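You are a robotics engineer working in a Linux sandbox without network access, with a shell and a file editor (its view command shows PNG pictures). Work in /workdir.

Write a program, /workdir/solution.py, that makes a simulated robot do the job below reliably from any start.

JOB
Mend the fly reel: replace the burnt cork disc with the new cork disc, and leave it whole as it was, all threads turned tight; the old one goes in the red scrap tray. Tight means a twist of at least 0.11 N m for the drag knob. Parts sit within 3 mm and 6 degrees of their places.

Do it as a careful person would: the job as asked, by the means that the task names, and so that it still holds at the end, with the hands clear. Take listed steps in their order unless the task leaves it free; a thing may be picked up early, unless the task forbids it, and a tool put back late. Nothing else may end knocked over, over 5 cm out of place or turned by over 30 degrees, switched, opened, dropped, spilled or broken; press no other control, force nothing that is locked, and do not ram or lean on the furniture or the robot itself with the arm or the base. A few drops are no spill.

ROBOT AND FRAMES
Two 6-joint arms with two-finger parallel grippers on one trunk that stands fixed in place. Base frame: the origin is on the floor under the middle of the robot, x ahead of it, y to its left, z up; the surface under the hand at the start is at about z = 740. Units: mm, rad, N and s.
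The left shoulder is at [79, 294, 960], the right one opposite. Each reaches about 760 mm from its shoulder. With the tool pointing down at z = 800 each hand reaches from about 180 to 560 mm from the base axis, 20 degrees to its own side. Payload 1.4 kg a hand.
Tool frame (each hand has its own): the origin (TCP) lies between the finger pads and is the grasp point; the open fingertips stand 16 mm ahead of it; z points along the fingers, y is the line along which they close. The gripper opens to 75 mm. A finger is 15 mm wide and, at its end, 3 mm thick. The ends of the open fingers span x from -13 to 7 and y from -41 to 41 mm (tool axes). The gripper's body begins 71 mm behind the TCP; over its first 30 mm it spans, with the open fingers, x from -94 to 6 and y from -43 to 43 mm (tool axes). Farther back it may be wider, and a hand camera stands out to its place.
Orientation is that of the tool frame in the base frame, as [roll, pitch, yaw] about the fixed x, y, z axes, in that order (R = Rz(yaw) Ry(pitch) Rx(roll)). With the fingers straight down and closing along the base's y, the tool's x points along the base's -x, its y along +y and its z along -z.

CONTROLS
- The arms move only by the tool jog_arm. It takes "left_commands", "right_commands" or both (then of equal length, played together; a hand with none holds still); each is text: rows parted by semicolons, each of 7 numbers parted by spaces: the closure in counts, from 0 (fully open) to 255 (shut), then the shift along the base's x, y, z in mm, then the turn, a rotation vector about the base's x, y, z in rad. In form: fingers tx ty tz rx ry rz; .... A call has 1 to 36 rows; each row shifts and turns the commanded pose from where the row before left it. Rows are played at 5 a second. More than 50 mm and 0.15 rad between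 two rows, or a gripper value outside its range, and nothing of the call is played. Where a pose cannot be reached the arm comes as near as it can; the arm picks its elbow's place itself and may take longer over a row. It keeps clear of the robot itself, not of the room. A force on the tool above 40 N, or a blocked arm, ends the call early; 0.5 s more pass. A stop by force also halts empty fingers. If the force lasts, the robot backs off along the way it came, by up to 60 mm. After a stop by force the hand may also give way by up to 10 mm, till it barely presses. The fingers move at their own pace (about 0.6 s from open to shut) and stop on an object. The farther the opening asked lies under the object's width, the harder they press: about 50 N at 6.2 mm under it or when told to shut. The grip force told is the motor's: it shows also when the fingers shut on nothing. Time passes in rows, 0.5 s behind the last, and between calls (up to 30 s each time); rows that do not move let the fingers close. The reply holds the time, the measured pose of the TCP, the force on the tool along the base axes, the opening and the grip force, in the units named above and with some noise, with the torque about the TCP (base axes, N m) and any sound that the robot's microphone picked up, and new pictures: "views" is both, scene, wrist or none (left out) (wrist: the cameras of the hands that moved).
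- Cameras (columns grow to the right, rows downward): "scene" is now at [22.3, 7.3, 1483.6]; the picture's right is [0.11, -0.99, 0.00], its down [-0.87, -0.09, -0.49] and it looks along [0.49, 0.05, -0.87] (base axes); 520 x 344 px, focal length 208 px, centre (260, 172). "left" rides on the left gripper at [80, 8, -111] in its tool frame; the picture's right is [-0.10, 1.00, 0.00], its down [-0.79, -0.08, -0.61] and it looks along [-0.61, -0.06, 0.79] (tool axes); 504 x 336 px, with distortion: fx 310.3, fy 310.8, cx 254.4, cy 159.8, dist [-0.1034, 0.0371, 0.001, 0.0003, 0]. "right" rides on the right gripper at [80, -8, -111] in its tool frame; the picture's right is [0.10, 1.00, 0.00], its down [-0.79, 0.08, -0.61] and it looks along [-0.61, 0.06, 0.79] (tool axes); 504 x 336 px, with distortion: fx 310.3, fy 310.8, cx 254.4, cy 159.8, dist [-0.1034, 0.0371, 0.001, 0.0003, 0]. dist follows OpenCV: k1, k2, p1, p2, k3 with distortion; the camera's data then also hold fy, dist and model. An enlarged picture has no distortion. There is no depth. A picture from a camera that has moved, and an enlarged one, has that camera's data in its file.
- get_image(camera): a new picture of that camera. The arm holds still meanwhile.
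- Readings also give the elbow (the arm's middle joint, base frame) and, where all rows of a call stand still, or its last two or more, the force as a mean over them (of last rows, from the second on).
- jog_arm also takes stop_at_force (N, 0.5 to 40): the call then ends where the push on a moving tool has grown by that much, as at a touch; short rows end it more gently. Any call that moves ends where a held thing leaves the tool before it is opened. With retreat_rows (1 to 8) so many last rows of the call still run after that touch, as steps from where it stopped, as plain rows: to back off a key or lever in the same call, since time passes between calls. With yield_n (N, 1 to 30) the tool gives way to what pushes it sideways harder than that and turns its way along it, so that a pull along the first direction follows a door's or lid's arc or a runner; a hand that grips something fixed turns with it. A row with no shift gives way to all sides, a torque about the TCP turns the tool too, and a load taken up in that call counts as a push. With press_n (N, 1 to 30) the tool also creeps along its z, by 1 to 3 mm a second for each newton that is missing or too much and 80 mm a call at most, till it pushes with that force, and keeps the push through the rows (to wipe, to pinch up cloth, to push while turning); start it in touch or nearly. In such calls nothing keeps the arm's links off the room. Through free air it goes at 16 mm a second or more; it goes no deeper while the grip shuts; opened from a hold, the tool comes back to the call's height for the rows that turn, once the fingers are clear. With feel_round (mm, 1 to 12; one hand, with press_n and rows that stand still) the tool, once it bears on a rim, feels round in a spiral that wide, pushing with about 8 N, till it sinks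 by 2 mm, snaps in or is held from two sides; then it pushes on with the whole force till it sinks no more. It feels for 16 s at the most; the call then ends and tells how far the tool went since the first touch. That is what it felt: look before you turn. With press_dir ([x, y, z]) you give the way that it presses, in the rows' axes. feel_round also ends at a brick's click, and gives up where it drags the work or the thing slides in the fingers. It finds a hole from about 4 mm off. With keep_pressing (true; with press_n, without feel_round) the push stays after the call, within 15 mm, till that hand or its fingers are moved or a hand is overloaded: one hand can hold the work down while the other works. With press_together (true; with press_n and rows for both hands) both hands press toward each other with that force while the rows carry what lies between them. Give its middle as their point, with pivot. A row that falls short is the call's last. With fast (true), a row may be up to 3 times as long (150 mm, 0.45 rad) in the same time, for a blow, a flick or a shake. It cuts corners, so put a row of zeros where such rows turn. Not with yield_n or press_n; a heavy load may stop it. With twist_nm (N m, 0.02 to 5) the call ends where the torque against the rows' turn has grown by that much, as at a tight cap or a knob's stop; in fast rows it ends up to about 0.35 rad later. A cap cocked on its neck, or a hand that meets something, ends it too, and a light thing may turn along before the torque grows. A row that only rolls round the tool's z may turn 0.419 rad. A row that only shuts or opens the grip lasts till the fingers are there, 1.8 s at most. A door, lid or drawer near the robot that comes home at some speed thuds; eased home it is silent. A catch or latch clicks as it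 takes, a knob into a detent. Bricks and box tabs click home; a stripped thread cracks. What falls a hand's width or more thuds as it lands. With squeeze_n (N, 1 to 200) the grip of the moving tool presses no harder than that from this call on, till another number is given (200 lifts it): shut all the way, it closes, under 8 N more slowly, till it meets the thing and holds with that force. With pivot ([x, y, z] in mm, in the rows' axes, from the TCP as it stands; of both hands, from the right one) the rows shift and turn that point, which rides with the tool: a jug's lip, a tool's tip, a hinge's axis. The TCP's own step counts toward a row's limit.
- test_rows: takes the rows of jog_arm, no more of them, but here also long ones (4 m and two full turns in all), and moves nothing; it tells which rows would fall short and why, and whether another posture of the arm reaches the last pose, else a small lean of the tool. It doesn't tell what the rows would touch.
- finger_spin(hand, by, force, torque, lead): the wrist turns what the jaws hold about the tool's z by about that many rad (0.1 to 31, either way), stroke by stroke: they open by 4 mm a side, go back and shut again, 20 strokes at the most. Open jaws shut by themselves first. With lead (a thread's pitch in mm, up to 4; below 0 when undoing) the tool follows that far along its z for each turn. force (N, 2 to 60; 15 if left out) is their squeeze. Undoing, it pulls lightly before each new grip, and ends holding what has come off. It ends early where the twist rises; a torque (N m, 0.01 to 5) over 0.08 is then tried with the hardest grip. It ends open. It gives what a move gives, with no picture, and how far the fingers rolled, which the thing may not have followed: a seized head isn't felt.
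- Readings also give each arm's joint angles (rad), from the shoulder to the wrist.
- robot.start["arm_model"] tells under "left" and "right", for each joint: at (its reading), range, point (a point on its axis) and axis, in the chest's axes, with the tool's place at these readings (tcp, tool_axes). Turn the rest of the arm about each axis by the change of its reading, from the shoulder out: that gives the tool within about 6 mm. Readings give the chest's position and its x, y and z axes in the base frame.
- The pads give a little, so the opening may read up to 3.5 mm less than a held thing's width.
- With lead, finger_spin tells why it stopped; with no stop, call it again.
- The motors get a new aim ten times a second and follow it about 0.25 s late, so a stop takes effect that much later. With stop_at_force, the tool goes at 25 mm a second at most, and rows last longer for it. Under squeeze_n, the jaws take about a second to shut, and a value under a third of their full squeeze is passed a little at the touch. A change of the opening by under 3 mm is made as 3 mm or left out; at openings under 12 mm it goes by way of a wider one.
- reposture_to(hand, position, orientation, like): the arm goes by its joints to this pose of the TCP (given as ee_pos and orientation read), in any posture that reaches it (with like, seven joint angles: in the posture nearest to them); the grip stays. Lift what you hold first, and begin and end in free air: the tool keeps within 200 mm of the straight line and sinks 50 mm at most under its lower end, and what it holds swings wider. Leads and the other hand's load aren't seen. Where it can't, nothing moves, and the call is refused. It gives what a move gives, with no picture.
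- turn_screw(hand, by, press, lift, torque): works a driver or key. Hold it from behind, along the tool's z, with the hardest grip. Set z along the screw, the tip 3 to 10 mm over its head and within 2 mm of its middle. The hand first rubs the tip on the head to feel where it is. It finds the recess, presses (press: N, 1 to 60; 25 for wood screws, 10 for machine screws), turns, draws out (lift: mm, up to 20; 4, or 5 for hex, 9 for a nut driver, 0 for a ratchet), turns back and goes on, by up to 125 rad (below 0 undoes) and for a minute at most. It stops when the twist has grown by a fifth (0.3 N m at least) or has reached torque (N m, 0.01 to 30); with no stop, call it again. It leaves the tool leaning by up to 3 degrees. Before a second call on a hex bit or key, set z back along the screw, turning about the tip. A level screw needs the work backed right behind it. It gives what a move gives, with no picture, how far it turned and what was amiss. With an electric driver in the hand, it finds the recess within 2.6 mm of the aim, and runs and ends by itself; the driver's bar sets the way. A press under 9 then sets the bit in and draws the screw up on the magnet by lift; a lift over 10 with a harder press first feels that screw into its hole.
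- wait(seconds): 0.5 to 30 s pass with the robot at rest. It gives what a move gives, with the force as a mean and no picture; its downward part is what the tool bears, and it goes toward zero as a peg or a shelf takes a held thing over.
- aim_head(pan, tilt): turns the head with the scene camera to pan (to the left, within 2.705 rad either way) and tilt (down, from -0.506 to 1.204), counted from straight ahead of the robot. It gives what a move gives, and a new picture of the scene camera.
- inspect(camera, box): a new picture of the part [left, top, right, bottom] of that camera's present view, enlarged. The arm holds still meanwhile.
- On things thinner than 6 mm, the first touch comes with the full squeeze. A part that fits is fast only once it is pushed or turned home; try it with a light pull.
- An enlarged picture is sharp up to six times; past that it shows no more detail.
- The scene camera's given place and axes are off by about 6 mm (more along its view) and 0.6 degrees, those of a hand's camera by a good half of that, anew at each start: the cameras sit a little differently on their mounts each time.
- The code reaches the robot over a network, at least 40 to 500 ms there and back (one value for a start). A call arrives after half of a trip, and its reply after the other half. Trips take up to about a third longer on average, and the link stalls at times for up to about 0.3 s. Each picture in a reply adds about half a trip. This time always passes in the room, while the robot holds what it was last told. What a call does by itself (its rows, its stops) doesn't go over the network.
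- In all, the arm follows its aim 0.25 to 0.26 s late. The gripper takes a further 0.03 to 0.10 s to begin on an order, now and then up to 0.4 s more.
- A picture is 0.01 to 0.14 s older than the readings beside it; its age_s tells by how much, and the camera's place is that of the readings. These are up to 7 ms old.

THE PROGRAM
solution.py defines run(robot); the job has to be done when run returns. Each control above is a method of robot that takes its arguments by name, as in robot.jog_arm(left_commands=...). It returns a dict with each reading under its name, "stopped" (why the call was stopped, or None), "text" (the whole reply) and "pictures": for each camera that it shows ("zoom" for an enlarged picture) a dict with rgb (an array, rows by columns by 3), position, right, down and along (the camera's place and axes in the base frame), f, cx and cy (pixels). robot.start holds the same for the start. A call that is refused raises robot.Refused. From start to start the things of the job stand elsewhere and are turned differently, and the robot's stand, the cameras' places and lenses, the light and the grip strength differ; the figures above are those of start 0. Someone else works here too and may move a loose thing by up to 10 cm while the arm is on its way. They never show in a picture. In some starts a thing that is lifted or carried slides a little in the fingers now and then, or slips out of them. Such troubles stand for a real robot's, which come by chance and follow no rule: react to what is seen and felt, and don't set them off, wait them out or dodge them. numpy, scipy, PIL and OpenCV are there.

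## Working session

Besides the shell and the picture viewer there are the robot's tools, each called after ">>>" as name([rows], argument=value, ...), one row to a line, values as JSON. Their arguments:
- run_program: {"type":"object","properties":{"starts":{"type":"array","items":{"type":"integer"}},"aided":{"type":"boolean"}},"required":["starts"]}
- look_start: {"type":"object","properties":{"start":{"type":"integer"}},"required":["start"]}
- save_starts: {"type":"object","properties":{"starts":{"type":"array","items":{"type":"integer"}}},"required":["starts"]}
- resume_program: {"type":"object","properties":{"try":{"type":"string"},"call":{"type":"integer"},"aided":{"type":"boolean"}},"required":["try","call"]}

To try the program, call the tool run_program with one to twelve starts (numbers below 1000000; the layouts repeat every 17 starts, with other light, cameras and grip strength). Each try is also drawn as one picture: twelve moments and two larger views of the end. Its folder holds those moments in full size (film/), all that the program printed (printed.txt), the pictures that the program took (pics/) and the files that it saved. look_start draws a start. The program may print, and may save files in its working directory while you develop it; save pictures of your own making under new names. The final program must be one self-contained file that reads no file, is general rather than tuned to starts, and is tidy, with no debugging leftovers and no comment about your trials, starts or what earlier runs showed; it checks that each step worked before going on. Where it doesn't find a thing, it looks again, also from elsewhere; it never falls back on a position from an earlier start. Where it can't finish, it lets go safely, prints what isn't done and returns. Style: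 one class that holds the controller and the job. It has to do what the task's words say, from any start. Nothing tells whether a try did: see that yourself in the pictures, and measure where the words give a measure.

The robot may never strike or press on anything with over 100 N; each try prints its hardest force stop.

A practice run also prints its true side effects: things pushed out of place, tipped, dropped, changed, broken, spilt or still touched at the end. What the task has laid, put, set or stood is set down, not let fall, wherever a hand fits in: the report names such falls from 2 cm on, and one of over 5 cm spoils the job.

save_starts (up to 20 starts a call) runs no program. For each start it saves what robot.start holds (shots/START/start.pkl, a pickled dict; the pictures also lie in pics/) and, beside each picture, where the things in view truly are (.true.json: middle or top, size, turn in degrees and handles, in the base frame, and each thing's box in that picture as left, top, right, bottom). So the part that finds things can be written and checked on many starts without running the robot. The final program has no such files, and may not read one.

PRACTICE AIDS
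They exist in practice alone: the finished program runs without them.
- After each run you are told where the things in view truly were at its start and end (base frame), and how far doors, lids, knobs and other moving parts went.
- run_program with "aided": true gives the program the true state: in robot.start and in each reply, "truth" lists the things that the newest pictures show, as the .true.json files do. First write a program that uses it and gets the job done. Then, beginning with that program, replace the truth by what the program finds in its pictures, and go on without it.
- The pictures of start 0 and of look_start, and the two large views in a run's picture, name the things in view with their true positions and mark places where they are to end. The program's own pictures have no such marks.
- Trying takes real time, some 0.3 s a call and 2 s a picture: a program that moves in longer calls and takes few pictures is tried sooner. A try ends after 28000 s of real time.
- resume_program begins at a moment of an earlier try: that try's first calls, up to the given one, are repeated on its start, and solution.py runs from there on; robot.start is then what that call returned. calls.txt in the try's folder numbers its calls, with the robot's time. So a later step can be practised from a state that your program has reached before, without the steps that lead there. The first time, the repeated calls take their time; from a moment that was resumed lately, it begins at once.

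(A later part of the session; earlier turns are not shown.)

```bash
cd /workdir && sed -n 700,1110p dev/job.py
```

```text
        return body / body.sum() - (near - body) / (near - body).sum()

    def fit_tumbled(self, views, place, radius):
        """The pose of the knob within a radius of a place, whichever way up it is, and the fit's quality."""
        axis = np.linspace(-radius, radius, 71)
        spots = np.stack(np.meshgrid(place[0] + axis, place[1] + axis, TABLE + np.arange(4, 70, 2)), -1).reshape(-1, 3)
        blacks = [self.blackness(view) for view in views]
        pixels = [np.clip(self.project(view, spots) + 1, 0, np.add(view['free'].shape[::-1], 1)).astype(int).T
                  for view in views]
        fits = []
        for tilt in (*KNOB_RESTS, *KNOB_LEANS):
            resting = abs(spots[:, 2] - TABLE - KNOB_RESTS.get(tilt, np.inf)) < 3.5
            for way in np.arange(0, 2 * np.pi, 0.25 / np.sin(np.radians(tilt))):
                frame = pose(turn(turn(UP * way) @ [np.radians(tilt), 0, 0]), place) @ upright((0, 0, -10))
                votes = np.mean([np.pad(cv2.filter2D(black, -1, self.knob_stencil(view, frame)), 1)[v, u]
                                 for view, black, (u, v) in zip(views, blacks, pixels)], axis=0) + 0.06 * resting
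                fits.append((shifted(frame, spots[votes.argmax()] - place), votes.max()))
        return max(fits, key=lambda fit: fit[1])

    def plan(self, view, level=0.0):
        """A picture as if seen from straight above, for things at this height; black where it shows nothing."""
        pixels = (self.project(view, GRID + UP * level) - 0.5).astype(np.float32)
        picture = cv2.GaussianBlur(view['rgb'], (0, 0), 0.8) * view['free'][..., None]
        return cv2.remap(picture, pixels[..., 0], pixels[..., 1], cv2.INTER_LINEAR)

    def red_tray(self, view):
        """The pose at which a red patch matches the tray's outline best, and the match's quality."""
        red, green, blue = self.plan(view, 16).astype(np.float32).transpose(2, 0, 1) + 5
        patch = ((red > 1.6 * green) & (blue > 0.75 * green)).astype(np.float32)
        x, y = np.mgrid[-34:35, -34:35] * CELL
        matches = []
        for angle in np.radians(range(0, 180, 6)):
            c, s = np.cos(angle), np.sin(angle)
            out = np.maximum(abs(x * c + y * s) - 55, abs(y * c - x * s) - 45)
            stencil = ((out < 0) - 1.0 * ((out > 2) & (out < 12))) / (out < 0).sum()
            votes = cv2.filter2D(patch, -1, stencil, borderType=cv2.BORDER_CONSTANT)
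            matches.append((upright(GRID.reshape(-1, 3)[votes.argmax()], angle), float(votes.max())))
        return max(matches, key=lambda match: match[1])

    def look(self, name, doubt=5.0, guess=None, **options):
        """Looks for a thing near a guess or its last known place; gives the hand's view with its pose, or None."""
        guess = self.places[name] if guess is None else guess
        middle = guess[:3, 3] + UP * (28 if name in ('reel', 'spool') else 8)
        view = self.past_held(self.enlarge(middle, max(RADIUS[name] + 3 + doubt, 3 * doubt)))
        if name in PARTS and doubt > 20:
            view, options = self.past_others(view, name), dict(options, visible=0.6)
        found, quality = self.fit(view, name, guess, doubt, **options)
        if quality < SURE + 0.1 and len(self.turns(name)) > 1:
            other, merit = self.fit(view, name, guess, doubt, turned=True, **options)
            if merit > quality:
                found, quality = other, merit
        if quality < SURE and name in PARTS and doubt < 20:
            found, quality = self.fit(view, name, guess, doubt, tilt=0.15)
        self.seen(name, view, found, quality)  #DEV
        if quality < SURE:
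            return None
        self.places[name] = upright(found[:3, 3], yaw_of(found))
        if name == 'reel' and not self.shows_spool(name):
            self.frame_yaw = yaw_of(found)
        return dict(view, found=found)

    def watch(self, name, doubt=5.0, **options):
        """As look, for a thing that has to be there."""
        view = self.look(name, doubt, **options)
        if view is None:
            raise RuntimeError(f'the {name} is no longer where it was')
        return view

    # ---- the table as the head sees it

    def survey(self, pan, tilt):
        """The head's picture of the table."""
        self.head = self.given_camera(self.call('aim_head', pan=pan, tilt=tilt)['pictures']['scene'])
        return self.enlarge(np.array([400, 400 * pan, TABLE]), 380, scene=True)

    def map_room(self, view):
        """Maps how much free room there is round each place on the table."""
        plan = self.plan(view)
        tones = np.log(plan + 15.0) @ np.array([[0.58, 0.58, 0.58], [1.6, -1.6, 0], [0, -1.6, 1.6]]).T
        steps = norm(cv2.morphologyEx(tones, cv2.MORPH_GRADIENT, np.ones((3, 3))), axis=2)
        even = ((steps < 0.22) & (plan.max(2) > 0)).astype(np.uint8)
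        _, labels, sizes, _ = cv2.connectedComponentsWithStats(cv2.erode(even, np.ones((7, 7))), connectivity=4)
        table = cv2.dilate((labels == 1 + sizes[1:, cv2.CC_STAT_AREA].argmax()).astype(np.uint8), np.ones((7, 7)))
        table = cv2.morphologyEx(table, cv2.MORPH_CLOSE, np.ones((2, 2)))
        _, labels, sizes, _ = cv2.connectedComponentsWithStats(1 - table)
        table = (labels == 0) | (sizes[labels, cv2.CC_STAT_AREA] < 25)
        self.room = CELL * cv2.distanceTransform(np.pad(table.astype(np.uint8), 1), cv2.DIST_L2, 5)[1:-1, 1:-1]

    def candidates(self, name, view, level):
        """The places at which the head's picture of the table looks most like a thing."""
        if name == 'tray':
            return [self.red_tray(view)[0]]
        shape, turns, trials = self.shape(name), self.turns(name), []
        if name == 'reel' and not self.shows_spool(name):
            shape, turns = dict(rings=shape['rings'], solids=shape['solids']), [0]
        for place in GRID[14::28, 14::28].reshape(-1, 3):
            if min(self.away(hand, place) for hand in self.hands) < 600:
                trials += [self.search(view, shape, upright(place + UP * level, angle), 14 * CELL) for angle in turns]
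        taken = [self.places[other] for other in self.others(name) if other not in self.stack]
        best = []
        for frame, _ in sorted(trials, key=lambda trial: -trial[1]):
            if all(norm((frame - other)[:2, 3]) > 30 for other in best + taken):
                best.append(frame)
        return best[:4]

    def spot(self, name, view, level):
        """Finds a thing anywhere on the table: the likeliest places of the head's picture are enlarged and fitted."""
        best = SURE
        for frame in self.candidates(name, view, level):
            close = self.enlarge(frame[:3, 3] + UP * 15, RADIUS[name] + 40, scene=True)
            found, quality = self.fit(close, name, frame, 12, (0,), turned=True)
            self.seen(f'scene {name}', close, found, quality)  #DEV
            if quality > best:
                best, self.places[name] = quality, upright(np.r_[found[:2, 3], TABLE + level], yaw_of(found))
        return best > SURE

    def locate(self, name, level=0.0):
        """Finds a thing anywhere on the table: with the head's camera from several angles, else with the hands'."""
        self.park()
        for angles in HEAD_POSES:
            view = self.survey(*angles)
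            if angles == HEAD_POSES[0]:
                self.map_room(view)
            if self.spot(name, view, level):
                return
        worker = self.hand
        found = any(self.sweep(name, hand) for hand in ([worker] if self.held else self.hands))
        self.use(worker)
        if not found:
            raise RuntimeError(f'the {name} is not to be seen')

    def sweep(self, name, hand):
        """Looks for a thing all over a hand's side of the table."""
        self.use(hand)
        for x, y in ((260, 340), (380, 340), (380, 170), (260, 170), (260, 0), (380, 0)):
            place = np.array([x, y * np.sign(self.shoulder(hand)[1]), TABLE])
            self.travel(self.over(place, 170))
            if self.look(name, 120, upright(place + turn(UP * self.bearing(place)) @ [60, 0, 0]), levels=LEVELS):
                return True
        return False

    def room_for(self, name):
        """The free room round each place of the grid; the part itself does not count."""
        room = self.room
        for other, frame in self.places.items():
            if other != name and other not in self.stack:
                room = np.minimum(room, norm(GRID[..., :2] - frame[:2, 3], axis=2) - RADIUS[other] - 4)
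        return room

    def free_places(self, name, hands):
        """Places for a part, the best first: free, near the reel and within reach of these hands."""
        room, need = self.room_for(name), max(45, RADIUS[name] + 12)
        cost = norm(GRID - self.places['reel'][:3, 3], axis=2) + 2 * np.maximum(DECK_FRONT + 160 - GRID[..., 0], 0)
        cost += 1.5 * np.maximum(need + 20 - room, 0) + 20 * np.maximum(need - room, 0)
        for hand in hands:
            away = self.away(hand, GRID)
            cost += 0.3 * away + 1.5 * np.maximum(away - 455, 0) + 20 * np.maximum(abs(away - 365) - 135, 0)
        return GRID.reshape(-1, 3)[np.argsort(cost, axis=None)]

    def roomy(self, tool, room):
        """Tells if the arm gets down to a leaning pose, with the hand's body and camera clear of all things."""
        corners = carry(tool, HULL[HULL[:, 2] < -70])
        low = corners[corners[:, 2] < TABLE + SPINDLE + 8]
        i, j = np.clip((low - GRID[0, 0])[:, :2] / CELL, 0, np.array(room.shape) - 1).astype(int).T
        return np.all(room[i, j] > 15) and all(self.posture(shifted(tool, UP * z), 0.5) is not None for z in (0, 80))

    def tipping_place(self):
        """A free place for the knob and a heading, at which the fingers can lean all the way back and forward."""
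        room = self.room_for('knob')
        for place in self.free_places('knob', [self.hand])[:15000:50]:
            for heading in self.bearing(place) + np.array([0.7, -0.7, 1.2, -1.2]):
                if all(self.roomy(self.pinching(place + UP * 10, heading, lean), room) for lean in LEANS):
                    return place, heading
        raise RuntimeError('there is no room to turn the knob over')

    # ---- calibration

    def find_mount(self):
        """Takes the camera's place on the hand from its picture of the fingers."""
        view = self.enlarge(self.tool()[:3, 3], 52)
        view['free'][:] = 1
        shape = dict(lines=[(FINGER + [0, self.gap() / 2, 0]) * [1, side, 1] for side in (-1, 1)])
        guess = self.search(view, shape, view['tool'], 14, range(-10, 11, 2))[0]
        seen, quality = self.refine([view], shape, guess, (4, 4, 4, 0.003, 0.003, 0.003))
        if quality < SURE:
            raise RuntimeError(f'the {self.hand} camera does not show its fingers')
        self.mount[self.hand] = inv(seen) @ view['camera']
        self.p('mount', quality, (self.mount[self.hand] - self.given_mount[self.hand])[:3, 3])  #DEV

    def learn(self, sightings):
        """Fits the joints' offsets and the arm's shift so that all sightings show one reel, level on the table."""
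        hand = self.hand
        for _ in range(3):
            rows, misses = [], []
            first = self.true_chain(sightings[0][0])[0] @ sightings[0][1]
            weight = 1 / np.array([0.7, 0.7, 0.6, 0.003, 0.003, 0.004])
            for angles, seen in sightings:
                tool, axes, points = self.true_chain(angles)
                reel = tool @ seen
                by_joints = np.c_[np.cross(axes, reel[:3, 3] - points), axes].T
                rows.append(np.c_[by_joints, np.eye(6, 3), -np.eye(6)[:, [0, 1, 5]]] * weight[:, None])
                misses.append(weight * np.r_[first[:2, 3] - reel[:2, 3], TABLE - reel[2, 3],
                                             np.cross(reel[:3, 2], UP)[:2], wrap(yaw_of(first) - yaw_of(reel))])
            tool, axes, points = self.true_chain(sightings[0][0])
            rows.append(np.c_[np.cross(axes, tool[:3, 3] - points).T, np.eye(3, 6)] / 7)
            misses.append((self.chain(sightings[0][0])[0] - tool)[:3, 3] / 7)
            spread = np.array([0.008, 0.007, 0.01, 0.045, 0.04, 0.045, 20, 20, 5, 100, 100, 100])
            rows.append(np.diag(1 / spread))
            misses.append(np.r_[[0, -0.003, 0.014, 0, 0, 0] - self.offsets[hand], -self.shift[hand], 0, 0, 0] / spread)
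            step = np.linalg.lstsq(np.vstack(rows), np.concatenate(misses), rcond=None)[0]
            self.offsets[hand], self.shift[hand] = self.offsets[hand] + step[:6], self.shift[hand] + step[6:9]
        return self.true_chain(sightings[-1][0])[0] @ sightings[-1][1]

    def over(self, place, height, roll=0.0, lean=0.0):
        """A tool pose that points at a place from above, or as near to it as the arm reaches."""
        out, lean = self.bearing(place), max(lean, self.lean_for(place))
        for back in range(0, 400, 10):
            for level in (height, max(height, DECK_TOP + 10 - TABLE)):
                behind = back + (level - 40) * np.tan(lean) * np.cos(roll)
                spot = np.r_[place[:2], TABLE + level] - turn(UP * out) @ [behind, 0, 0]
                tool = self.downward(spot, out + roll / (1 + back / 100), lean * np.cos(roll))
                if self.posture(tool, 0.8) is not None:
                    return tool
        raise RuntimeError(f'the {self.hand} hand does not get near {place.round()}')

    def calibrate(self, hand):
        """Learns an arm's errors from several views of the reel, and ties its frame to that of the head's camera."""
        self.use(hand)
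        self.offsets[hand], self.shift[hand] = np.zeros(6), np.zeros(3)
        sightings = []
        try:
            for height, roll, lean in ((130, 0, 0), (100, 1.2, 0), (100, -1.2, 0), (100, 0, 0.35), (95, 0, 0)):
                self.travel(self.over(self.places['reel'][:3, 3], height, roll, lean))
                if not sightings:
                    self.find_mount()
                view = self.watch('reel', 15 if sightings else 35, levels=(-8, -4, 0, 4, 8), tilt=0.05)
                sightings.append((view['angles'], inv(view['tool']) @ view['found']))
                found = self.learn(sightings)
                self.places['reel'] = upright(found[:3, 3], yaw_of(found))
        finally:
            self.locate('reel')
        scatter = max(norm((self.true_chain(angles)[0] @ seen - found)[:3, 3]) for angles, seen in sightings)
        self.p('   cal', round(scatter, 2), found[:3, 3], np.degrees(self.offsets[hand]), self.shift[hand], (self.places['reel'] - found)[:2, 3])  #DEV
        tie = (self.places['reel'] - found)[:3, 3] * [1, 1, 0]
        if scatter > 9 or norm(tie) > 40:
            raise RuntimeError(f'the {hand} camera\'s views of the reel do not agree')
        self.shift[hand] = self.shift[hand] + tie

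    # ---- handling parts

    def fingertips(self, name, heading):
        """Where the tips of the open fingers stand on both sides of a part."""
        aside = PARTS[name]['width'] / 2 + 10
        return carry(self.gripping(name, heading), np.array([(0, -aside, 16), (0, aside, 16)]))

    def crowding(self, name, heading):
        """How much room the open fingers lack at a part; the higher a thing is, the farther ahead they meet it."""
        things, posts = [name], []
        if name not in self.stack:
            things += ['reel', 'tray', *self.others(name)]
            posts += self.snags
        for thing in things:
            posts += [(*carry(self.lying(thing), np.array(top)), radius) for *top, radius in POSTS[thing]]
        posts = np.array(posts)
        ahead, aside, over = ((posts[:, :3] - self.fingertips(name, heading)[:, None]) @ turn(UP * heading)).T
        lack = 10 + posts[:, 3:] - np.hypot(ahead - np.clip(ahead, 0, over), aside)
        return lack[over > 0].max(initial=0)

    def stance(self, place, wish=None, part=None):
        """The heading nearest to the wished one with which the arm works at a place, and has room to take a part."""
        out = self.bearing(place)
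        best = 0.0 if wish is None else np.clip(wrap(wish - out), -1.7, 1.7)
        costs = {roll: abs(roll - best) + (0.4 * self.crowding(part, out + roll) if part else 0)
                 for roll in (best, *np.linspace(-1.7, 1.7, 35))}
        for roll in sorted(costs, key=costs.get):
            if self.reaches(place, roll, self.lean, (15, HIGHEST), 0.5):
                return out + roll
        raise RuntimeError(f'the {self.hand} hand does not reach {place.round()}')

    def beside(self, place, height, back=0.0, aside=0.0):
        """A tool pose from which the camera sees a place past the fingers and their load."""
        return self.over(place + turn(UP * self.bearing(place)) @ [-back, aside, 0], height)

    def sighted(self, name):
        """Goes to where a thing was last seen, follows it till it is well in view, and tells if it is there."""
        for _ in range(3):
            place = self.places[name][:3, 3]
            side = np.sign(wrap(self.bearing(self.tool()[:3, 3]) - self.bearing(place)))
            self.travel(self.beside(place, self.cruise(), *((20, 85 * side) if self.held == 'spool' else ())))
            if not self.look(name, 25, levels=(-4, 0, 4)):
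                return False
            if norm(self.places[name][:2, 3] - place[:2]) < 20:
                return True
        return False

    def look_round(self, name):
        """Looks for a thing where it was last seen, then from several places round about."""
        known = self.places[name]
        if self.sighted(name):
            return True
        for back, aside in ((60, 70), (60, -70), (140, 0), (-20, 0)):
            self.travel(self.beside(known[:3, 3], 150, back, aside))
            if self.look(name, 120, levels=LEVELS + TABLE - known[2, 3]) and self.sighted(name):
                return True
            self.places[name] = known
        return False

    def find_near(self, name):
        """Tells if a thing is near its last known place; a part that has fallen there is set right."""
        if name == self.missing == 'knob':
            return self.stand_up()
        return self.look_round(name) or name == self.missing and self.lay_flat(name)

    def find(self, name):
        """Makes sure of a thing's place, wherever it has been moved to or has fallen."""
        if not self.find_near(name):
            known = self.places[name]
            self.locate(name, known[2, 3] - TABLE)
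            if not self.find_near(name):
                self.places[name] = known
                raise RuntimeError(f'the {name} is not to be seen')

    def lying(self, name):
        """The last known pose of a part, on the reel or off it."""
        if name not in self.stack:
            return self.places[name]
        return shifted(self.places['reel'], UP * self.seat(name))

    def gripping(self, name, heading):
        """The tool pose at which the fingers take a part."""
        point = self.lying(name)[:3, 3] + UP * (PARTS[name]['grip'] - 12 + 5 * self.lean)
        return self.pinching(point, heading, self.lean)

    def close_in(self, name, heading, clears=(20, 0)):
        """Brings the open fingers round a part, with a look after each step."""
        seen = None
        for clear in clears:
            for _ in range(4):
                self.settle(shifted(self.gripping(name, heading), UP * clear), 0.9 + clear / 20)
                view = self.watch('reel') if name in self.stack else self.watch(name, guess=seen)
                seen = view['found']
                miss = (self.gripping(name, heading) - view['tool'])[:3, 3] + UP * clear
                if norm(miss[:2]) < 1.4 + clear / 15 and abs(miss[2]) < 1.8 + clear / 5:
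                    break
            if norm(miss) > 7:
                raise RuntimeError(f'the fingers do not get round the {name}')
        return view

    def grip(self, name, squeeze):
        self.fingers(0, squeeze_n=squeeze)
        self.show('gripped')  #DEV
        if not self.spans(name):
            raise RuntimeError(f'the fingers have missed the {name}')

    def check_hold(self):
        """Measures how the held part sits in the fingers, and tells if it is seen to sit well."""
        view = self.enlarge(carry(self.tool() @ self.hold, UP * PARTS[self.held]['grip'] / 2), RADIUS[self.held] + 12)
        guess, slides = view['tool'] @ self.hold, (-9, -6, -3, 0, 2)
        found, quality = self.fit(view, self.held, guess, 6, slides, tilt=0.004)
        if quality < SURE + 0.15:
            tilted, merit = self.fit(view, self.held, guess, 6, slides, tilt=0.15)
            if merit > quality + 0.2:
                found, quality = tilted, merit
        self.seen('held ' + self.held, view, found, quality)  #DEV
        if quality > LIKELY:
            self.hold = inv(view['tool']) @ found
        return quality > LIKELY

    def pick(self, name, hand, goal):
        """Lifts a part off the table or the spindle, in a grip with which the hand also reaches the goal."""
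        self.use(hand)
        self.p('PICK', name, self.hand)  #DEV
        self.fingers(PARTS[name]['width'] + 13)
        self.find('reel' if name in self.stack else name)
        frame = self.lying(name)
        self.lean = self.lean_for(frame[:3, 3], goal)
        wish = self.bearing(frame[:3, 3])
        if name == 'spool':
            handle = yaw_of(frame)
            wish += 0 if self.frame_yaw is None else wrap(handle - self.frame_yaw) / 2
            askew = wrap(2 * (wish - handle)) / 2
            wish += np.clip(askew, -0.6, 0.6) - askew
        heading = self.stance(frame[:3, 3], wish, name)
        self.p('   heading', np.degrees([wish, heading]), round(self.crowding(name, heading), 1))  #DEV
        try:
            self.close_in(name, heading)
            self.grip(name, PARTS[name]['squeeze'])
        except RuntimeError:
            self.snags += [(x, y, z + 5, 1) for x, y, z in self.fingertips(name, heading)]
            raise
        self.snags.clear()
        tool = self.tool()
        self.held, self.hold = name, inv(tool) @ self.lying(name)
        self.hold[1, 3] = 0
        if name in self.stack:
            self.stack.pop()
            self.rise = 0.0
            if name == 'knob':
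                self.try_knob(tool)
        for level in np.linspace(self.tool()[2, 3], TABLE + self.cruise(), 4)[1:]:
            self.move(shifted(tool, UP * (level - tool[2, 3])), 7)
        self.tr(name, 'frame')  #DEV
        if not self.check_hold():
            raise RuntimeError(f'the {name} does not sit straight in the fingers')

    def try_knob(self, tool):
        """Lifts the gripped knob a little; sets it back if the reel comes along."""
        level = self.places['reel'][2, 3]
        self.lift(tool[2, 3] - TABLE + 11, 4)
        view = self.look('reel', levels=(0, 4, 8, 12), tilt=0.02)
        if view is None or view['found'][2, 3] > level + 3.5:
```

```bash
cd /workdir && sed -n 1110,1509p dev/job.py
```

```text
        if view is None or view['found'][2, 3] > level + 3.5:
            self.move(tool, 3)
            self.let_go()
            self.places['reel'][2, 3] = level
            self.stack.append('knob')
            self.rise = THREAD - 1
            raise RuntimeError('the knob is still on its thread')

    def holding(self, place, heading):
        """The tool pose that has the held part level at a place."""
        tool = inv(self.hold)
        return upright(place, heading - self.heading(tool)) @ tool

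    def let_go(self):
        """Presses the held part home, opens the fingers and draws them up."""
        angles, name = self.read_angles(), self.held
        self.play(self.steps([self.loaded(angles, push) for push in (0, 0.7, 1.4, 2, 2.5, 2.5)]))
        self.show('pressed')  #DEV
        frame = self.tool() @ self.hold
        self.play(self.steps([self.loaded(angles, push) for push in (2.5, 1.5, 1)]))
        self.held, self.places[name] = None, upright(frame[:3, 3], yaw_of(frame))
        self.fingers(PARTS[name]['width'] + 8)
        self.move(shifted(self.tool(), UP * 25), 8)

    def lay(self, place, heading=None):
        """Sets the held part down at a place; one that has tumbled counts as missing until it is seen upright."""
        name, tumbled = self.held, self.held == self.missing
        self.p('LAY', name, place)  #DEV
        if heading is None:
            heading = self.stance(place, self.heading(self.tool()))
        self.travel(self.holding(np.r_[place[:2], TABLE + SPINDLE + 12], heading))
        straight = not tumbled and self.check_hold()
        if self.lower(place, heading, (45, 25, 10), 6):
            self.move(self.holding(place, heading), 4)
        elif straight:
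            self.room[norm(GRID - place, axis=2) < 60] = 0
            raise RuntimeError(f'something is in the way of the {name}')
        self.let_go()
        if not tumbled and not self.look(name, 8):
            self.missing = name
            raise RuntimeError(f'the {name} does not lie where it was set down')
        self.tr(name)  #DEV

    def lower(self, place, heading, heights, slack):
        """Lowers the held part over a place, step by step, and tells if it has got to the last of the heights."""
        for height in heights:
            for _ in range(2):
                self.move(self.holding(place + UP * height, heading), slack)
                self.p(f'   down {height:.0f}', (self.tool() @ self.hold)[:3, 3] - place, self.now[self.hand + '_ft_force'])  #DEV
                if (self.tool() @ self.hold)[2, 3] - place[2] < height + slack:
                    break
            else:
                self.relax()
                return False
        return True

    def check_rim(self):
        """Takes the reel's place from the little of its frame that shows past the held spool."""
        reel, spread = self.places['reel'], (1, 1, 0.3, 1e-4, 1e-4, 0.02)
        view = self.past_held(self.enlarge(reel[:3, 3], 70))
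        found, quality = self.refine([view], self.shape('reel'), reel, spread, (10, 8, 6, 4, 3, 2), 0.04)
        self.seen('reel', view, found, quality)  #DEV
        if quality > LIKELY:
            self.places['reel'] = upright(found[:3, 3], yaw_of(found))
        elif quality:
            raise RuntimeError('the reel is no longer where it was')

    def put_on(self):
        """Slides the held part down the spindle, turned as it was on the frame; feels round where it catches."""
        name = self.held
        self.p('PUT ON', name)  #DEV
        self.find('reel')
        reel = self.places['reel']
        reel[2, 3] = TABLE
        heading = self.stance(reel[:3, 3], self.heading(reel @ inv(self.hold)) if name in ('plate', 'spool') else None)
        self.settle(self.holding(reel[:3, 3] + UP * (SPINDLE + 12), heading), 2)
        if name == 'spool':
            self.check_rim()
        else:
            self.watch('reel')
        if not self.check_hold():
            raise RuntimeError(f'the {name} does not sit straight in the fingers')
        rise = THREAD if name == 'knob' else 0.0
        seat = PARTS[name]['seat'] + rise
        for x, y in ((0, 0), (0, -1.8), (0, 1.8), (1.8, 0), (-1.8, 0)):
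            place = carry(self.places['reel'], np.array([x, y, 0]))
            top = (self.tool() @ self.hold)[2, 3] - place[2]
            heights = [height for height in (66, 62, 57, 49, 40, 32, 24, 16) if seat + 2 < height < top]
            if self.lower(place, heading, heights, 2.6) and self.lower(place, heading, [seat], 2.6 if rise else 5):
                self.let_go()
                self.stack.append(name)
                self.rise = rise
                return
            self.p('   BLOCKED')  #DEV
            self.lift(self.tool()[2, 3] - TABLE + 7, 4)
            self.check_hold()
        raise RuntimeError(f'the {name} does not slide down the spindle')

    def rise_of(self, name, view, rises=(0, 3, 6, 9)):
        """How far a part on the spindle stands over its seat, or None if it isn't there."""
        part, reel = PARTS[name], view['found']
        play = 0.03 if name == 'knob' else 0.15
        guesses = [reel @ upright(UP * (part['seat'] + rise)) for rise in rises]
        fits = [self.refine([view], part['shape'], guess, (play, play, 3, 1e-4, 1e-4, 1e-4)) for guess in guesses]
        found, quality = max(fits, key=lambda fit: fit[1])
        self.p('   rise of', name, round((inv(reel) @ found)[2, 3] - part['seat'], 2), round(quality, 2))  #DEV
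        return (inv(reel) @ found)[2, 3] - part['seat'] if quality > LIKELY else None

    def lose_top(self):
        """Notes that the topmost part of the spindle has to be looked for round the reel."""
        name, reel = self.stack.pop(), self.places['reel']
        self.missing, self.rise = name, 0.0
        self.places[name] = upright(np.r_[reel[:2, 3], TABLE], yaw_of(self.places.get(name, reel)))

    def sits_well(self, name):
        """Tells from a picture if the part last put on is down on its seat and the right way round."""
        view = self.look('reel')
        if view is None:
            self.find('reel')
            view = self.watch('reel')
        rise = self.rise_of(name, view, range(0, int(SPINDLE - PARTS[name]['seat']), 3))
        self.tr(name, 'frame')  #DEV
        if rise is None:
            self.lose_top()
            raise RuntimeError(f'the {name} is not on the spindle')
        if rise > (THREAD if name == 'knob' else 0) + 2.8:
            self.rise = rise
            return False
        return name != 'spool' or abs(wrap(yaw_of(view['found']) - self.frame_yaw)) < 0.06

    # ---- fallen parts

    def fallen_grip(self, name, frame):
        """A tool pose that takes a tilted part, leaning its way as far as there is room; and the lean that rights it."""
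        point, room = carry(frame, UP * (PARTS[name]['grip'] - 12)), self.room_for(name)
        tilt, uphill, out = np.arccos(frame[2, 2]), np.arctan2(-frame[1, 2], -frame[0, 2]), self.bearing(point)
        if np.sin(tilt) < 0.05:
            tilt, headings = -tilt, out + np.array([0.7, -0.7, 1.2, -1.2, 0])
        elif abs(wrap(uphill - out)) > np.pi / 2:
            tilt, headings = -tilt, [uphill + np.pi]
        else:
            headings = [uphill]
        for outward in (0, 0.15, 0.3):
            for lean in np.linspace(np.clip(tilt, LEANS[0], 0.55), 0, 6):
                for heading in headings:
                    tool = pose(turn(turn(UP * out) @ [0, -outward, 0]), point) @ self.pinching([0, 0, 0], heading, lean)
                    if self.roomy(tool, room):
                        self.p('   fallen grip', np.degrees([tilt, lean, wrap(heading - out), outward]))  #DEV
                        return tool, lean - tilt
        raise RuntimeError(f'the {self.hand} hand does not reach the fallen {name}')

    def take_fallen(self, name, frame):
        """Lifts a tilted part."""
        tool, self.lean = self.fallen_grip(name, frame)
        self.fingers(PARTS[name]['width'] + 13)
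        for clear in (50, 20):
            self.settle(shifted(tool, UP * clear), 1.5)
        self.move(tool, 5)
        self.grip(name, PARTS[name]['squeeze'])
        self.held, self.hold = name, inv(tool) @ frame
        self.lift(self.cruise() + RADIUS[name] * norm(frame[:2, 2]), 7)

    def lay_flat(self, name):
        """Takes up a fallen part that leans on something and sets it down flat; tells if there was such a part."""
        place, views = self.places[name][:3, 3], []
        for back, aside in ((40, 0), (60, 70), (60, -70)):
            self.travel(self.beside(place, 165, back, aside))
            views.append(self.enlarge(place, 110))
        frame, quality = self.fit_leaning(views, name, place)
        self.p('   LEANING', name, round(quality, 2), frame[:3, 3], np.degrees(np.arccos(frame[2, 2]))); self.tr(name, 'frame')  #DEV
        if quality < SURE - 0.05 or frame[2, 2] < 0.55:
            return False
        self.take_fallen(name, frame)
        self.missing = None
        self.lay(self.free_places(name, [self.hand])[0])
        return True

    def tumbled_pose(self):
        """The knob's pose, from three sides, at first from afar and then from close by; None if it is not there."""
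        place = np.r_[self.places['knob'][:2, 3], TABLE + 25]
        for height, radius in ((170, 140), (100, 30)):
            self.use(min(self.hands, key=lambda hand: self.away(hand, place) - 40 * (hand == self.hand)))
            self.fingers(75)
            views = []
            for roll in (-1.2, 0, 1.2):
                self.travel(self.over(place - turn(UP * (self.bearing(place) + roll)) @ [70, 0, 0], height, roll))
                views.append(self.enlarge(place, radius + 20))
            frame, quality = self.fit_tumbled(views, place, radius)
            place = carry(frame, UP * 10)
            self.p('   TUMBLED', radius, round(quality, 2), carry(frame, UP * 9), np.degrees([np.arccos(frame[2, 2]), np.arctan2(frame[1, 2], frame[0, 2])]).round()); self.tr('knob')  #DEV
        return frame if quality > LIKELY else None

    def stand_up(self):
        """Tips the fallen knob over, a quarter turn at a time, till it stands on the table; tells if it is there."""
        for _ in range(TRIES):
            frame = self.tumbled_pose()
            if frame is None:
                return False
            self.places['knob'] = upright(np.r_[frame[:2, 3], TABLE])
            if frame[2, 2] > 0.98 and frame[2, 3] < TABLE + 5:
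                return True
            place, heading = self.tipping_place()
            self.take_fallen('knob', frame)
            self.lean = np.clip(self.lean, *LEANS)
            self.hold = inv(self.pinching(UP * 13, 0, self.lean))
            self.lay(place, heading)
        raise RuntimeError('the knob does not stand up')

    # ---- the knob

    def reach_knob(self, roll, clears=(0,)):
        """Brings the open fingers round the knob and measures how far it is undone."""
        self.fingers(38)
        rise = self.rise_of('knob', self.close_in('knob', self.bearing(self.places['reel'][:3, 3]) + roll, clears))
        self.tr('knob', 'frame', 'spool')  #DEV
        if rise is None:
            if self.rise > THREAD - 0.5:
                self.lose_top()
            raise RuntimeError('the knob is not to be seen on the spindle')
        if abs(rise - self.rise) > 2:
            self.rise = float(np.clip(rise - np.sign(rise - self.rise), 0, THREAD))

    def stroke(self, angle, push=14.0, pace=0.13):
        """Turns the knob by one stroke of the wrist; the push holds the reel on the table and near its home."""
        self.grip('knob', 200)
        rise = np.clip(self.rise + angle / (2 * np.pi), 0, THREAD)
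        homeward = np.clip(0.4 * (self.home - self.places['reel'])[:2, 3], -2.5, 2.5)
        torque = self.twist(angle, push, np.r_[homeward, rise - self.rise], pace)
        self.rise = rise
        self.fingers(38)
        return torque

    def start_turning(self):
        """Goes to the reel with the nearer hand; gives the longest stroke that it can make there."""
        self.use(self.nearest('reel'))
        self.fingers(38)
        self.find('reel')
        self.home = self.places['reel']
        self.lean = self.lean_for(self.home[:3, 3])
        for stroke in np.linspace(STROKE, STROKE / 4, 7):
            swing = ((-stroke / 2, self.lean), (0, self.lean * np.cos(stroke / 2)), (stroke / 2, self.lean))
            if all(self.reaches(self.home[:3, 3], roll, lean, [70], 0.65) for roll, lean in swing):
                break
        return stroke

    def unscrew(self):
        """Turns the knob back till it is off its thread, and most of a turn more."""
        stroke, spare = self.start_turning(), 5.0
        for count in range(60):
            self.reach_knob(-stroke / 2, (0,) if count else (20, 0))
            spare -= stroke * (self.rise == THREAD)
            if spare < 0:
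                return
            self.stroke(stroke)
        raise RuntimeError('the knob does not come undone')

    def tighten(self):
        """Runs the knob down, then turns it in short strokes until the reel, pressed on the table, turns along."""
        if 'knob' not in self.stack:
            self.fit_on('knob')
        stroke, push, torques = self.start_turning(), 20.0, [0.0]
        self.reach_knob(stroke / 2, (20, 0))
        for _ in range(90):
            before, left = yaw_of(self.places['reel']), min(stroke, 2 * np.pi * self.rise)
            if left > 0.3:
                self.stroke(-left)
                self.reach_knob(min(stroke / 2, np.pi * self.rise + 0.15))
                continue
            torques.append(self.stroke(-0.3, push, 0.05))
            self.reach_knob(0.15)
            along = wrap(10 * (before - yaw_of(self.places['reel']))) / 10 > 0.08
            self.p('   TIGHT', round(np.degrees(wrap(before - yaw_of(self.places['reel']))), 1), torques[-1], round(self.rise, 2))  #DEV
            if self.rise < 0.1 and (min(torques[-2:]) > 2.2 * TIGHT or along and max(torques[-2:]) > 1.5 * TIGHT):
                return
            push = min(push + 5 * along, 28)
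        raise RuntimeError('the knob does not get tight')

    # ---- the job

    def farthest(self, hand, *names):
        """How far a hand has to reach for all of these things."""
        return max(self.away(hand, self.lying(name)[:3, 3]) for name in names)

    def nearest(self, *names):
        """The hand that has the least far to reach for all of these things."""
        return min(self.hands, key=lambda hand: self.farthest(hand, *names))

    def fetch(self, name, goal):
        """Takes a part into a hand that reaches the goal, if need be by way of a place that both hands reach."""
        hand = self.nearest(name, goal)
        if self.farthest(hand, name, goal) > REACH and self.nearest(name) != self.nearest(goal):
            place = self.free_places(name, self.hands)[0]
            self.pick(name, self.nearest(name), place)
            self.lay(place)
            hand = self.nearest(goal)
        self.pick(name, hand, self.places[goal][:3, 3])

    def find_things(self):
        for hand in self.hands:
            self.use(hand)
        for name, level in (('reel', 0), ('new cork', 16), ('tray', 0)):
            if name not in self.places:
                self.locate(name, level)

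    def take_off(self, name):
        if name in self.stack:
            if name == 'knob':
                self.unscrew()
            hand = self.nearest('reel')
            place = self.free_places(name, [hand])[0]
            self.pick(name, hand, place)
            self.lay(place)

    def in_tray(self, name):
        return bool(np.all(abs(carry(inv(self.places['tray']), self.lying(name)[:3, 3])) < [40, 30, 12]))

    def throw_out(self, name):
        if not self.in_tray(name):
            self.fetch(name, 'tray')
            self.find('tray')
            self.lay(self.places['tray'][:3, 3] + UP * TRAY_FLOOR)
        if not self.in_tray(name):
            raise RuntimeError(f'the {name} is not in the tray')

    def fit_on(self, name):
        """Puts a part on the spindle, and takes it up again for as long as it does not sit well."""
        for _ in range(4):
            if name in self.stack and self.sits_well(name):
                return
            self.fetch(name, 'reel')
            self.put_on()
        raise RuntimeError(f'the {name} does not sit well on the spindle')

    def back_on_spindle(self, name):
        """Tells if a part that has slipped out of the fingers has come to lie on the spindle."""
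        self.stack.append(name)
        self.rise = THREAD if name == 'knob' else 0.0
        if not self.sighted('reel') or self.rise_of(name, self.watch('reel')) is None:
            self.stack.pop()
            self.rise = 0.0
        return name in self.stack

    def recover(self):
        """Gets the hand clear and empty after a trouble, and looks for a part that is missing."""
        if not self.held:
            self.fingers(min(max(self.gap(), PARTS[self.missing]['width'] if self.missing else 0) + 12, 75))
        self.lift(self.cruise())
        if self.missing: self.p('  lost', self.missing, self.places[self.missing][:3, 3], self.places['reel'][:3, 3]); self.call('get_image', camera=self.hand); self.tr(self.missing)  #DEV
        if self.held:
            self.lay(self.free_places(self.held, [self.hand])[0])
        if self.missing:
            near = norm((self.places[self.missing] - self.places['reel'])[:2, 3]) < 20
            if not (near and self.back_on_spindle(self.missing)):
                self.find(self.missing)
            self.missing = None

    def attempt(self, step, *arguments):
        """Does a step, and takes it up again after a trouble."""
        for count in range(TRIES):
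            try:
                if count:
                    self.recover()
                return step(*arguments)
            except TROUBLES as trouble:
                self.p('TROUBLE', repr(trouble))  #DEV
                if count == TRIES - 1:
                    raise
                print(f'Trying again because {trouble}.')

    def withdraw(self):
        """Leaves the hand empty, open and clear of everything."""
        self.missing = None
        if self.held:
            self.recover()
        self.fingers(min(self.gap() + 12, 75))
        self.park()

    def mend(self):
        """Does the steps of the job in their order; ends with the hands clear, also if one cannot be done."""
        steps = [('find the reel, the new cork and the tray', self.find_things)]
        steps += [(f'measure the {hand} arm', self.calibrate, hand) for hand in self.hands]
        steps += [(f'take off the {name}', self.take_off, name) for name in ('knob', 'spool', 'plate')]
        steps += [('lay the burnt cork in the tray', self.throw_out, 'burnt cork')]
        steps += [(f'put on the {name}', self.fit_on, name) for name in ('new cork', 'plate', 'spool', 'knob')]
        steps += [('tighten the knob', self.tighten)]
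        try:
            while steps:
                self.attempt(*steps[0][1:])
                steps.pop(0)
            self.p('DONE')  #DEV
        except TROUBLES as trouble:
            print(f'Stopped because {trouble}. Not done: ' + '; '.join(step[0] for step in steps) + '.')
        try:
            self.attempt(self.withdraw)
        except TROUBLES as trouble:
            print(f'The hand is not clear because {trouble}.')


def run(robot):
    ReelMender(robot).mend()
```

```bash
cd /workdir && cat dev/ed.py dev/e19.py dev/e17.py dev/kk.sh dev/sum.sh; cat /tmp/l.py; cat dev/devtail.py; ls; ls tries 2>/dev/null | tail -12
```

```text
s=open('/workdir/dev/job.py').read()
def rep(a,b):
    global s
    assert s.count(a)==1,(s.count(a),a)
    s=s.replace(a,b)
def section(start,end,new):
    global s
    assert s.count(start)==1,(s.count(start),start)
    i=s.index(start); j=s.index(end,i+1); s=s[:i]+new+s[j:]
def save(): open('/workdir/dev/job.py','w').write(s)
class Drops(Dev):
    """drops the knob several times in the carry near the reel, and lets the program set it right"""
    def drop(s,rng):
        s.pick('knob',s.nearest('knob'),s.places['reel'][:3,3])
        R=s.places['reel'][:3,3]; b=s.bearing(R)+np.pi+rng.uniform(-1.6,1.6); r=rng.choice([rng.uniform(8,45),rng.uniform(45,130)])
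        p=R+r*np.array([np.cos(b),np.sin(b),0]); p[0]=max(p[0],300)
        s.travel(s.holding(p+UP*70,s.stance(p,s.heading(s.tool()))))
        F=s.tool()@s.hold; s.held=None; s.fingers(s.gap()+4); s.fingers(0)
        s.missing='knob'; s.places['knob']=upright(np.r_[F[:2,3],TABLE])
        s.p('DROP',round(r),F[:2,3])
def run(robot):
    d=Drops(robot); rng=np.random.default_rng(int(d.now['pictures']['scene']['rgb'].sum()))
    try:
        d.attempt(d.find_things)
        for h in d.hands: d.attempt(d.calibrate,h)
        d.attempt(d.unscrew)
        for k in range(4):
            d.attempt(d.drop,rng)
            first=[1]
            def step():
                if first: first.pop(); raise RuntimeError('dropped')
            d.attempt(step); d.p('RESCUED',d.stack[-1]); d.tr('knob')
    except Exception as e: traceback.print_exc(file=d.out); print(repr(e)[:90])
    finally: d.save(); d.out.flush()
KEY={'knob':'drag knob','spool':'reel spool','plate':'ratchet plate','burnt cork':'burnt cork disc','new cork':'new cork disc'}
class Chaos(Dev):
    """one forced drop per listed part in the lateral carry near the reel"""
    def play(s,rows,**o):
        if s.held in s.at and s.missing is None:
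            p=(s.tool()@s.hold)[:3,3]; P=p+np.cumsum([r[:3] for r in rows],0); R=s.places['reel'][:3,3]
            r0=norm((p-R)[:2]); r=norm((P-R)[:,:2],axis=1); k=np.where(((r-s.at[s.held])*(r0-s.at[s.held])<0)&(P[:,2]>TABLE+60))[0]
            if len(k):
                want=s.at.pop(s.held); Dev.play(s,rows[:k[0]+1]); c=int(255*(1-(s.gap()+5)/75.2))
                s.call('jog_arm',**{s.hand+'_commands':f'{c} 0 0 0 0 0 0;{c} 0 0 0 0 0 0;255 0 0 0 0 0 0;255 0 0 0 0 0 0;255 0 0 0 0 0 0;255 0 0 0 0 0 0;255 0 0 0 0 0 0'})
                s.call('get_image',camera='scene'); s.call('get_image',camera=s.hand); t=s.truth[KEY[s.held]]
                s.p('DROP',s.held,'r',round(r[k[0]]),'z',t['centre'][2],'tilt',t['tilt']); rows=[np.zeros(6)]*2
        Dev.play(s,rows,**o)
    def tighten(s): pass
def run(robot):
    d=Chaos(robot); rng=np.random.default_rng(int(d.now['pictures']['scene']['rgb'].sum()))
    d.at={'spool':rng.uniform(5,90),'burnt cork':rng.uniform(5,60),'new cork':rng.uniform(10,70)}
    if rng.random()<0.4: d.at['plate']=rng.uniform(5,60)
    try: experiment(d)
    except Exception as e: traceback.print_exc(file=d.out); print(repr(e)[:90])
    finally: d.save(); d.out.flush()
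#!/bin/bash
for d in /workdir/runs/$1_start*; do echo "== ${d##*start}"; awk '/DROP/{on=1} on' $d/out.txt | grep -A1 -E "DROP|TUMBLED 30|fallen grip|LAY|TROUBLE|RESCUED" | grep -E "DROP|TUMBLED 30|fallen grip|LAY|TROUBLE|RESCUED|truth" | sed -E "s/truth \[\('drag knob', //; s/RuntimeError//; s/\)\]$//; s/\.0//g; s/([0-9]{3})\.[0-9]+/\1/g; s/ +/ /g; s/, \[?/,/g" | awk '{ if ($2 ~ /^\[/) printf " T%s", $2; else printf "\n%s", $0 }' | cut -c1-120 | head -${2:-40}; echo; done
#!/bin/bash
# sum.sh NNN [pattern]
P=${2:-"TROUBLE|lost|DONE|Error"}
for d in /workdir/runs/$1_start*; do echo "== ${d##*start}: $(grep -E "$P" $d/out.txt | sed 's/stopped in row [0-9]* //; s/; the commanded pose is now the measured one//; s/  */ /g' | cut -c1-110 | awk '{printf "%s | ", $0}')"; done
from replay import *
c=open_run(sys.argv[1].replace('_','_start'))
for e in c.log[int(sys.argv[2]):int(sys.argv[3])]:
    o=e[3]; st=e[4]; h=st['hand']
    if e[1]=='jog_arm':
        c.hand=h; c.offsets=st['offsets']; c.shift=st['shift']; c.now=o
        T=c.tool(); print(e[0],np.round(T[:3,3],1),round(np.degrees(c.heading(T))),o[h+'_ft_force'],o[h+'_torque'],o[h+'_finger_gap'])

import pickle, traceback
np.set_printoptions(precision=2,suppress=True,linewidth=200)
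class Dev(ReelMender):
    def __init__(s,robot):
        s.log=[]; s.truth={}; s.out=open('out.txt','w'); s.fits=[]; super().__init__(robot); s.note(robot.start,'start',{})
    def note(s,o,name,kw):
        for t in (o.get('truth') or []): s.truth[t['name']]=t
        s.log.append((len(s.log),name,kw,{k:(v if k!='pictures' else {c:{a:b for a,b in p.items() if a!='rgb'} for c,p in v.items()}) for k,v in o.items() if k!='text' or name!='inspect'},
          dict(offsets=dict(s.offsets),shift=dict(s.shift),mount=dict(s.mount),hand=s.hand,held=s.held,hold=s.hold,stack=list(s.stack),places=dict(s.places),head=s.head)))
    def call(s,name,**kw):
        o=super().call(name,**kw); s.note(o,name,kw)
        if o['stopped']: s.p('  STOP',name,o['stopped'])
        L=[l for l in o['text'].split('\n') if not l.startswith(('left','right','time','chest','head','stop')) and l.strip()]
        if name=='jog_arm' and L: s.p('   TEXT',L)
        return o
    def p(s,*a): print(len(s.log)-1,*a,file=s.out,flush=True)
    def show(s,tag=''):
        o=s.now; h=s.hand; T=s.tool()
        s.p(tag,'t',o['time_s'],T[:3,3],np.degrees(Rotation.from_matrix(T[:3,:3]@np.diag([-1.,1,-1])).as_euler('xyz')),'F',o[h+'_ft_force'],'T',o[h+'_torque'],'gap',o[h+'_finger_gap'],o[h+'_gripper_force'])
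    def seen(s,name,v,G,q):
        s.fits.append((len(s.log)-1,name,G,q))
        s.p('  see',name,round(q,2),G[:3,3],np.degrees(G[:2,2]),round(np.degrees(yaw_of(G)),1),*(['in tool',(inv(v['tool'])@G)[:3,3]] if 'tool' in v else []))
    def tr(s,*names): s.p('   truth',[(n,s.truth[n]['centre'],s.truth[n]['yaw'],s.truth[n]['tilt']) for n in s.truth if any(k in n for k in names) and 'centre' in s.truth[n]])
    def save(s): pickle.dump((s.log,s.fits),open('log.pkl','wb'))
    def true_pose(s,n):
        t=s.truth[n]; return upright(t['centre'][:2]+[t['foot_top_z'][0]],np.radians(t['yaw']))
def run(robot):
    d=Dev(robot)
    try: experiment(d)
    except Exception as e: traceback.print_exc(file=d.out); print(repr(e)[:90])
    finally: d.save(); d.out.flush()
def experiment(d): d.mend()
_print=print
def print(*a,**k):
    if 'file' in k or not str(a[0]).startswith('Trying'): _print(*a,**k)
dev
mont.py
pics
runs
shots
solution.py
start0
```

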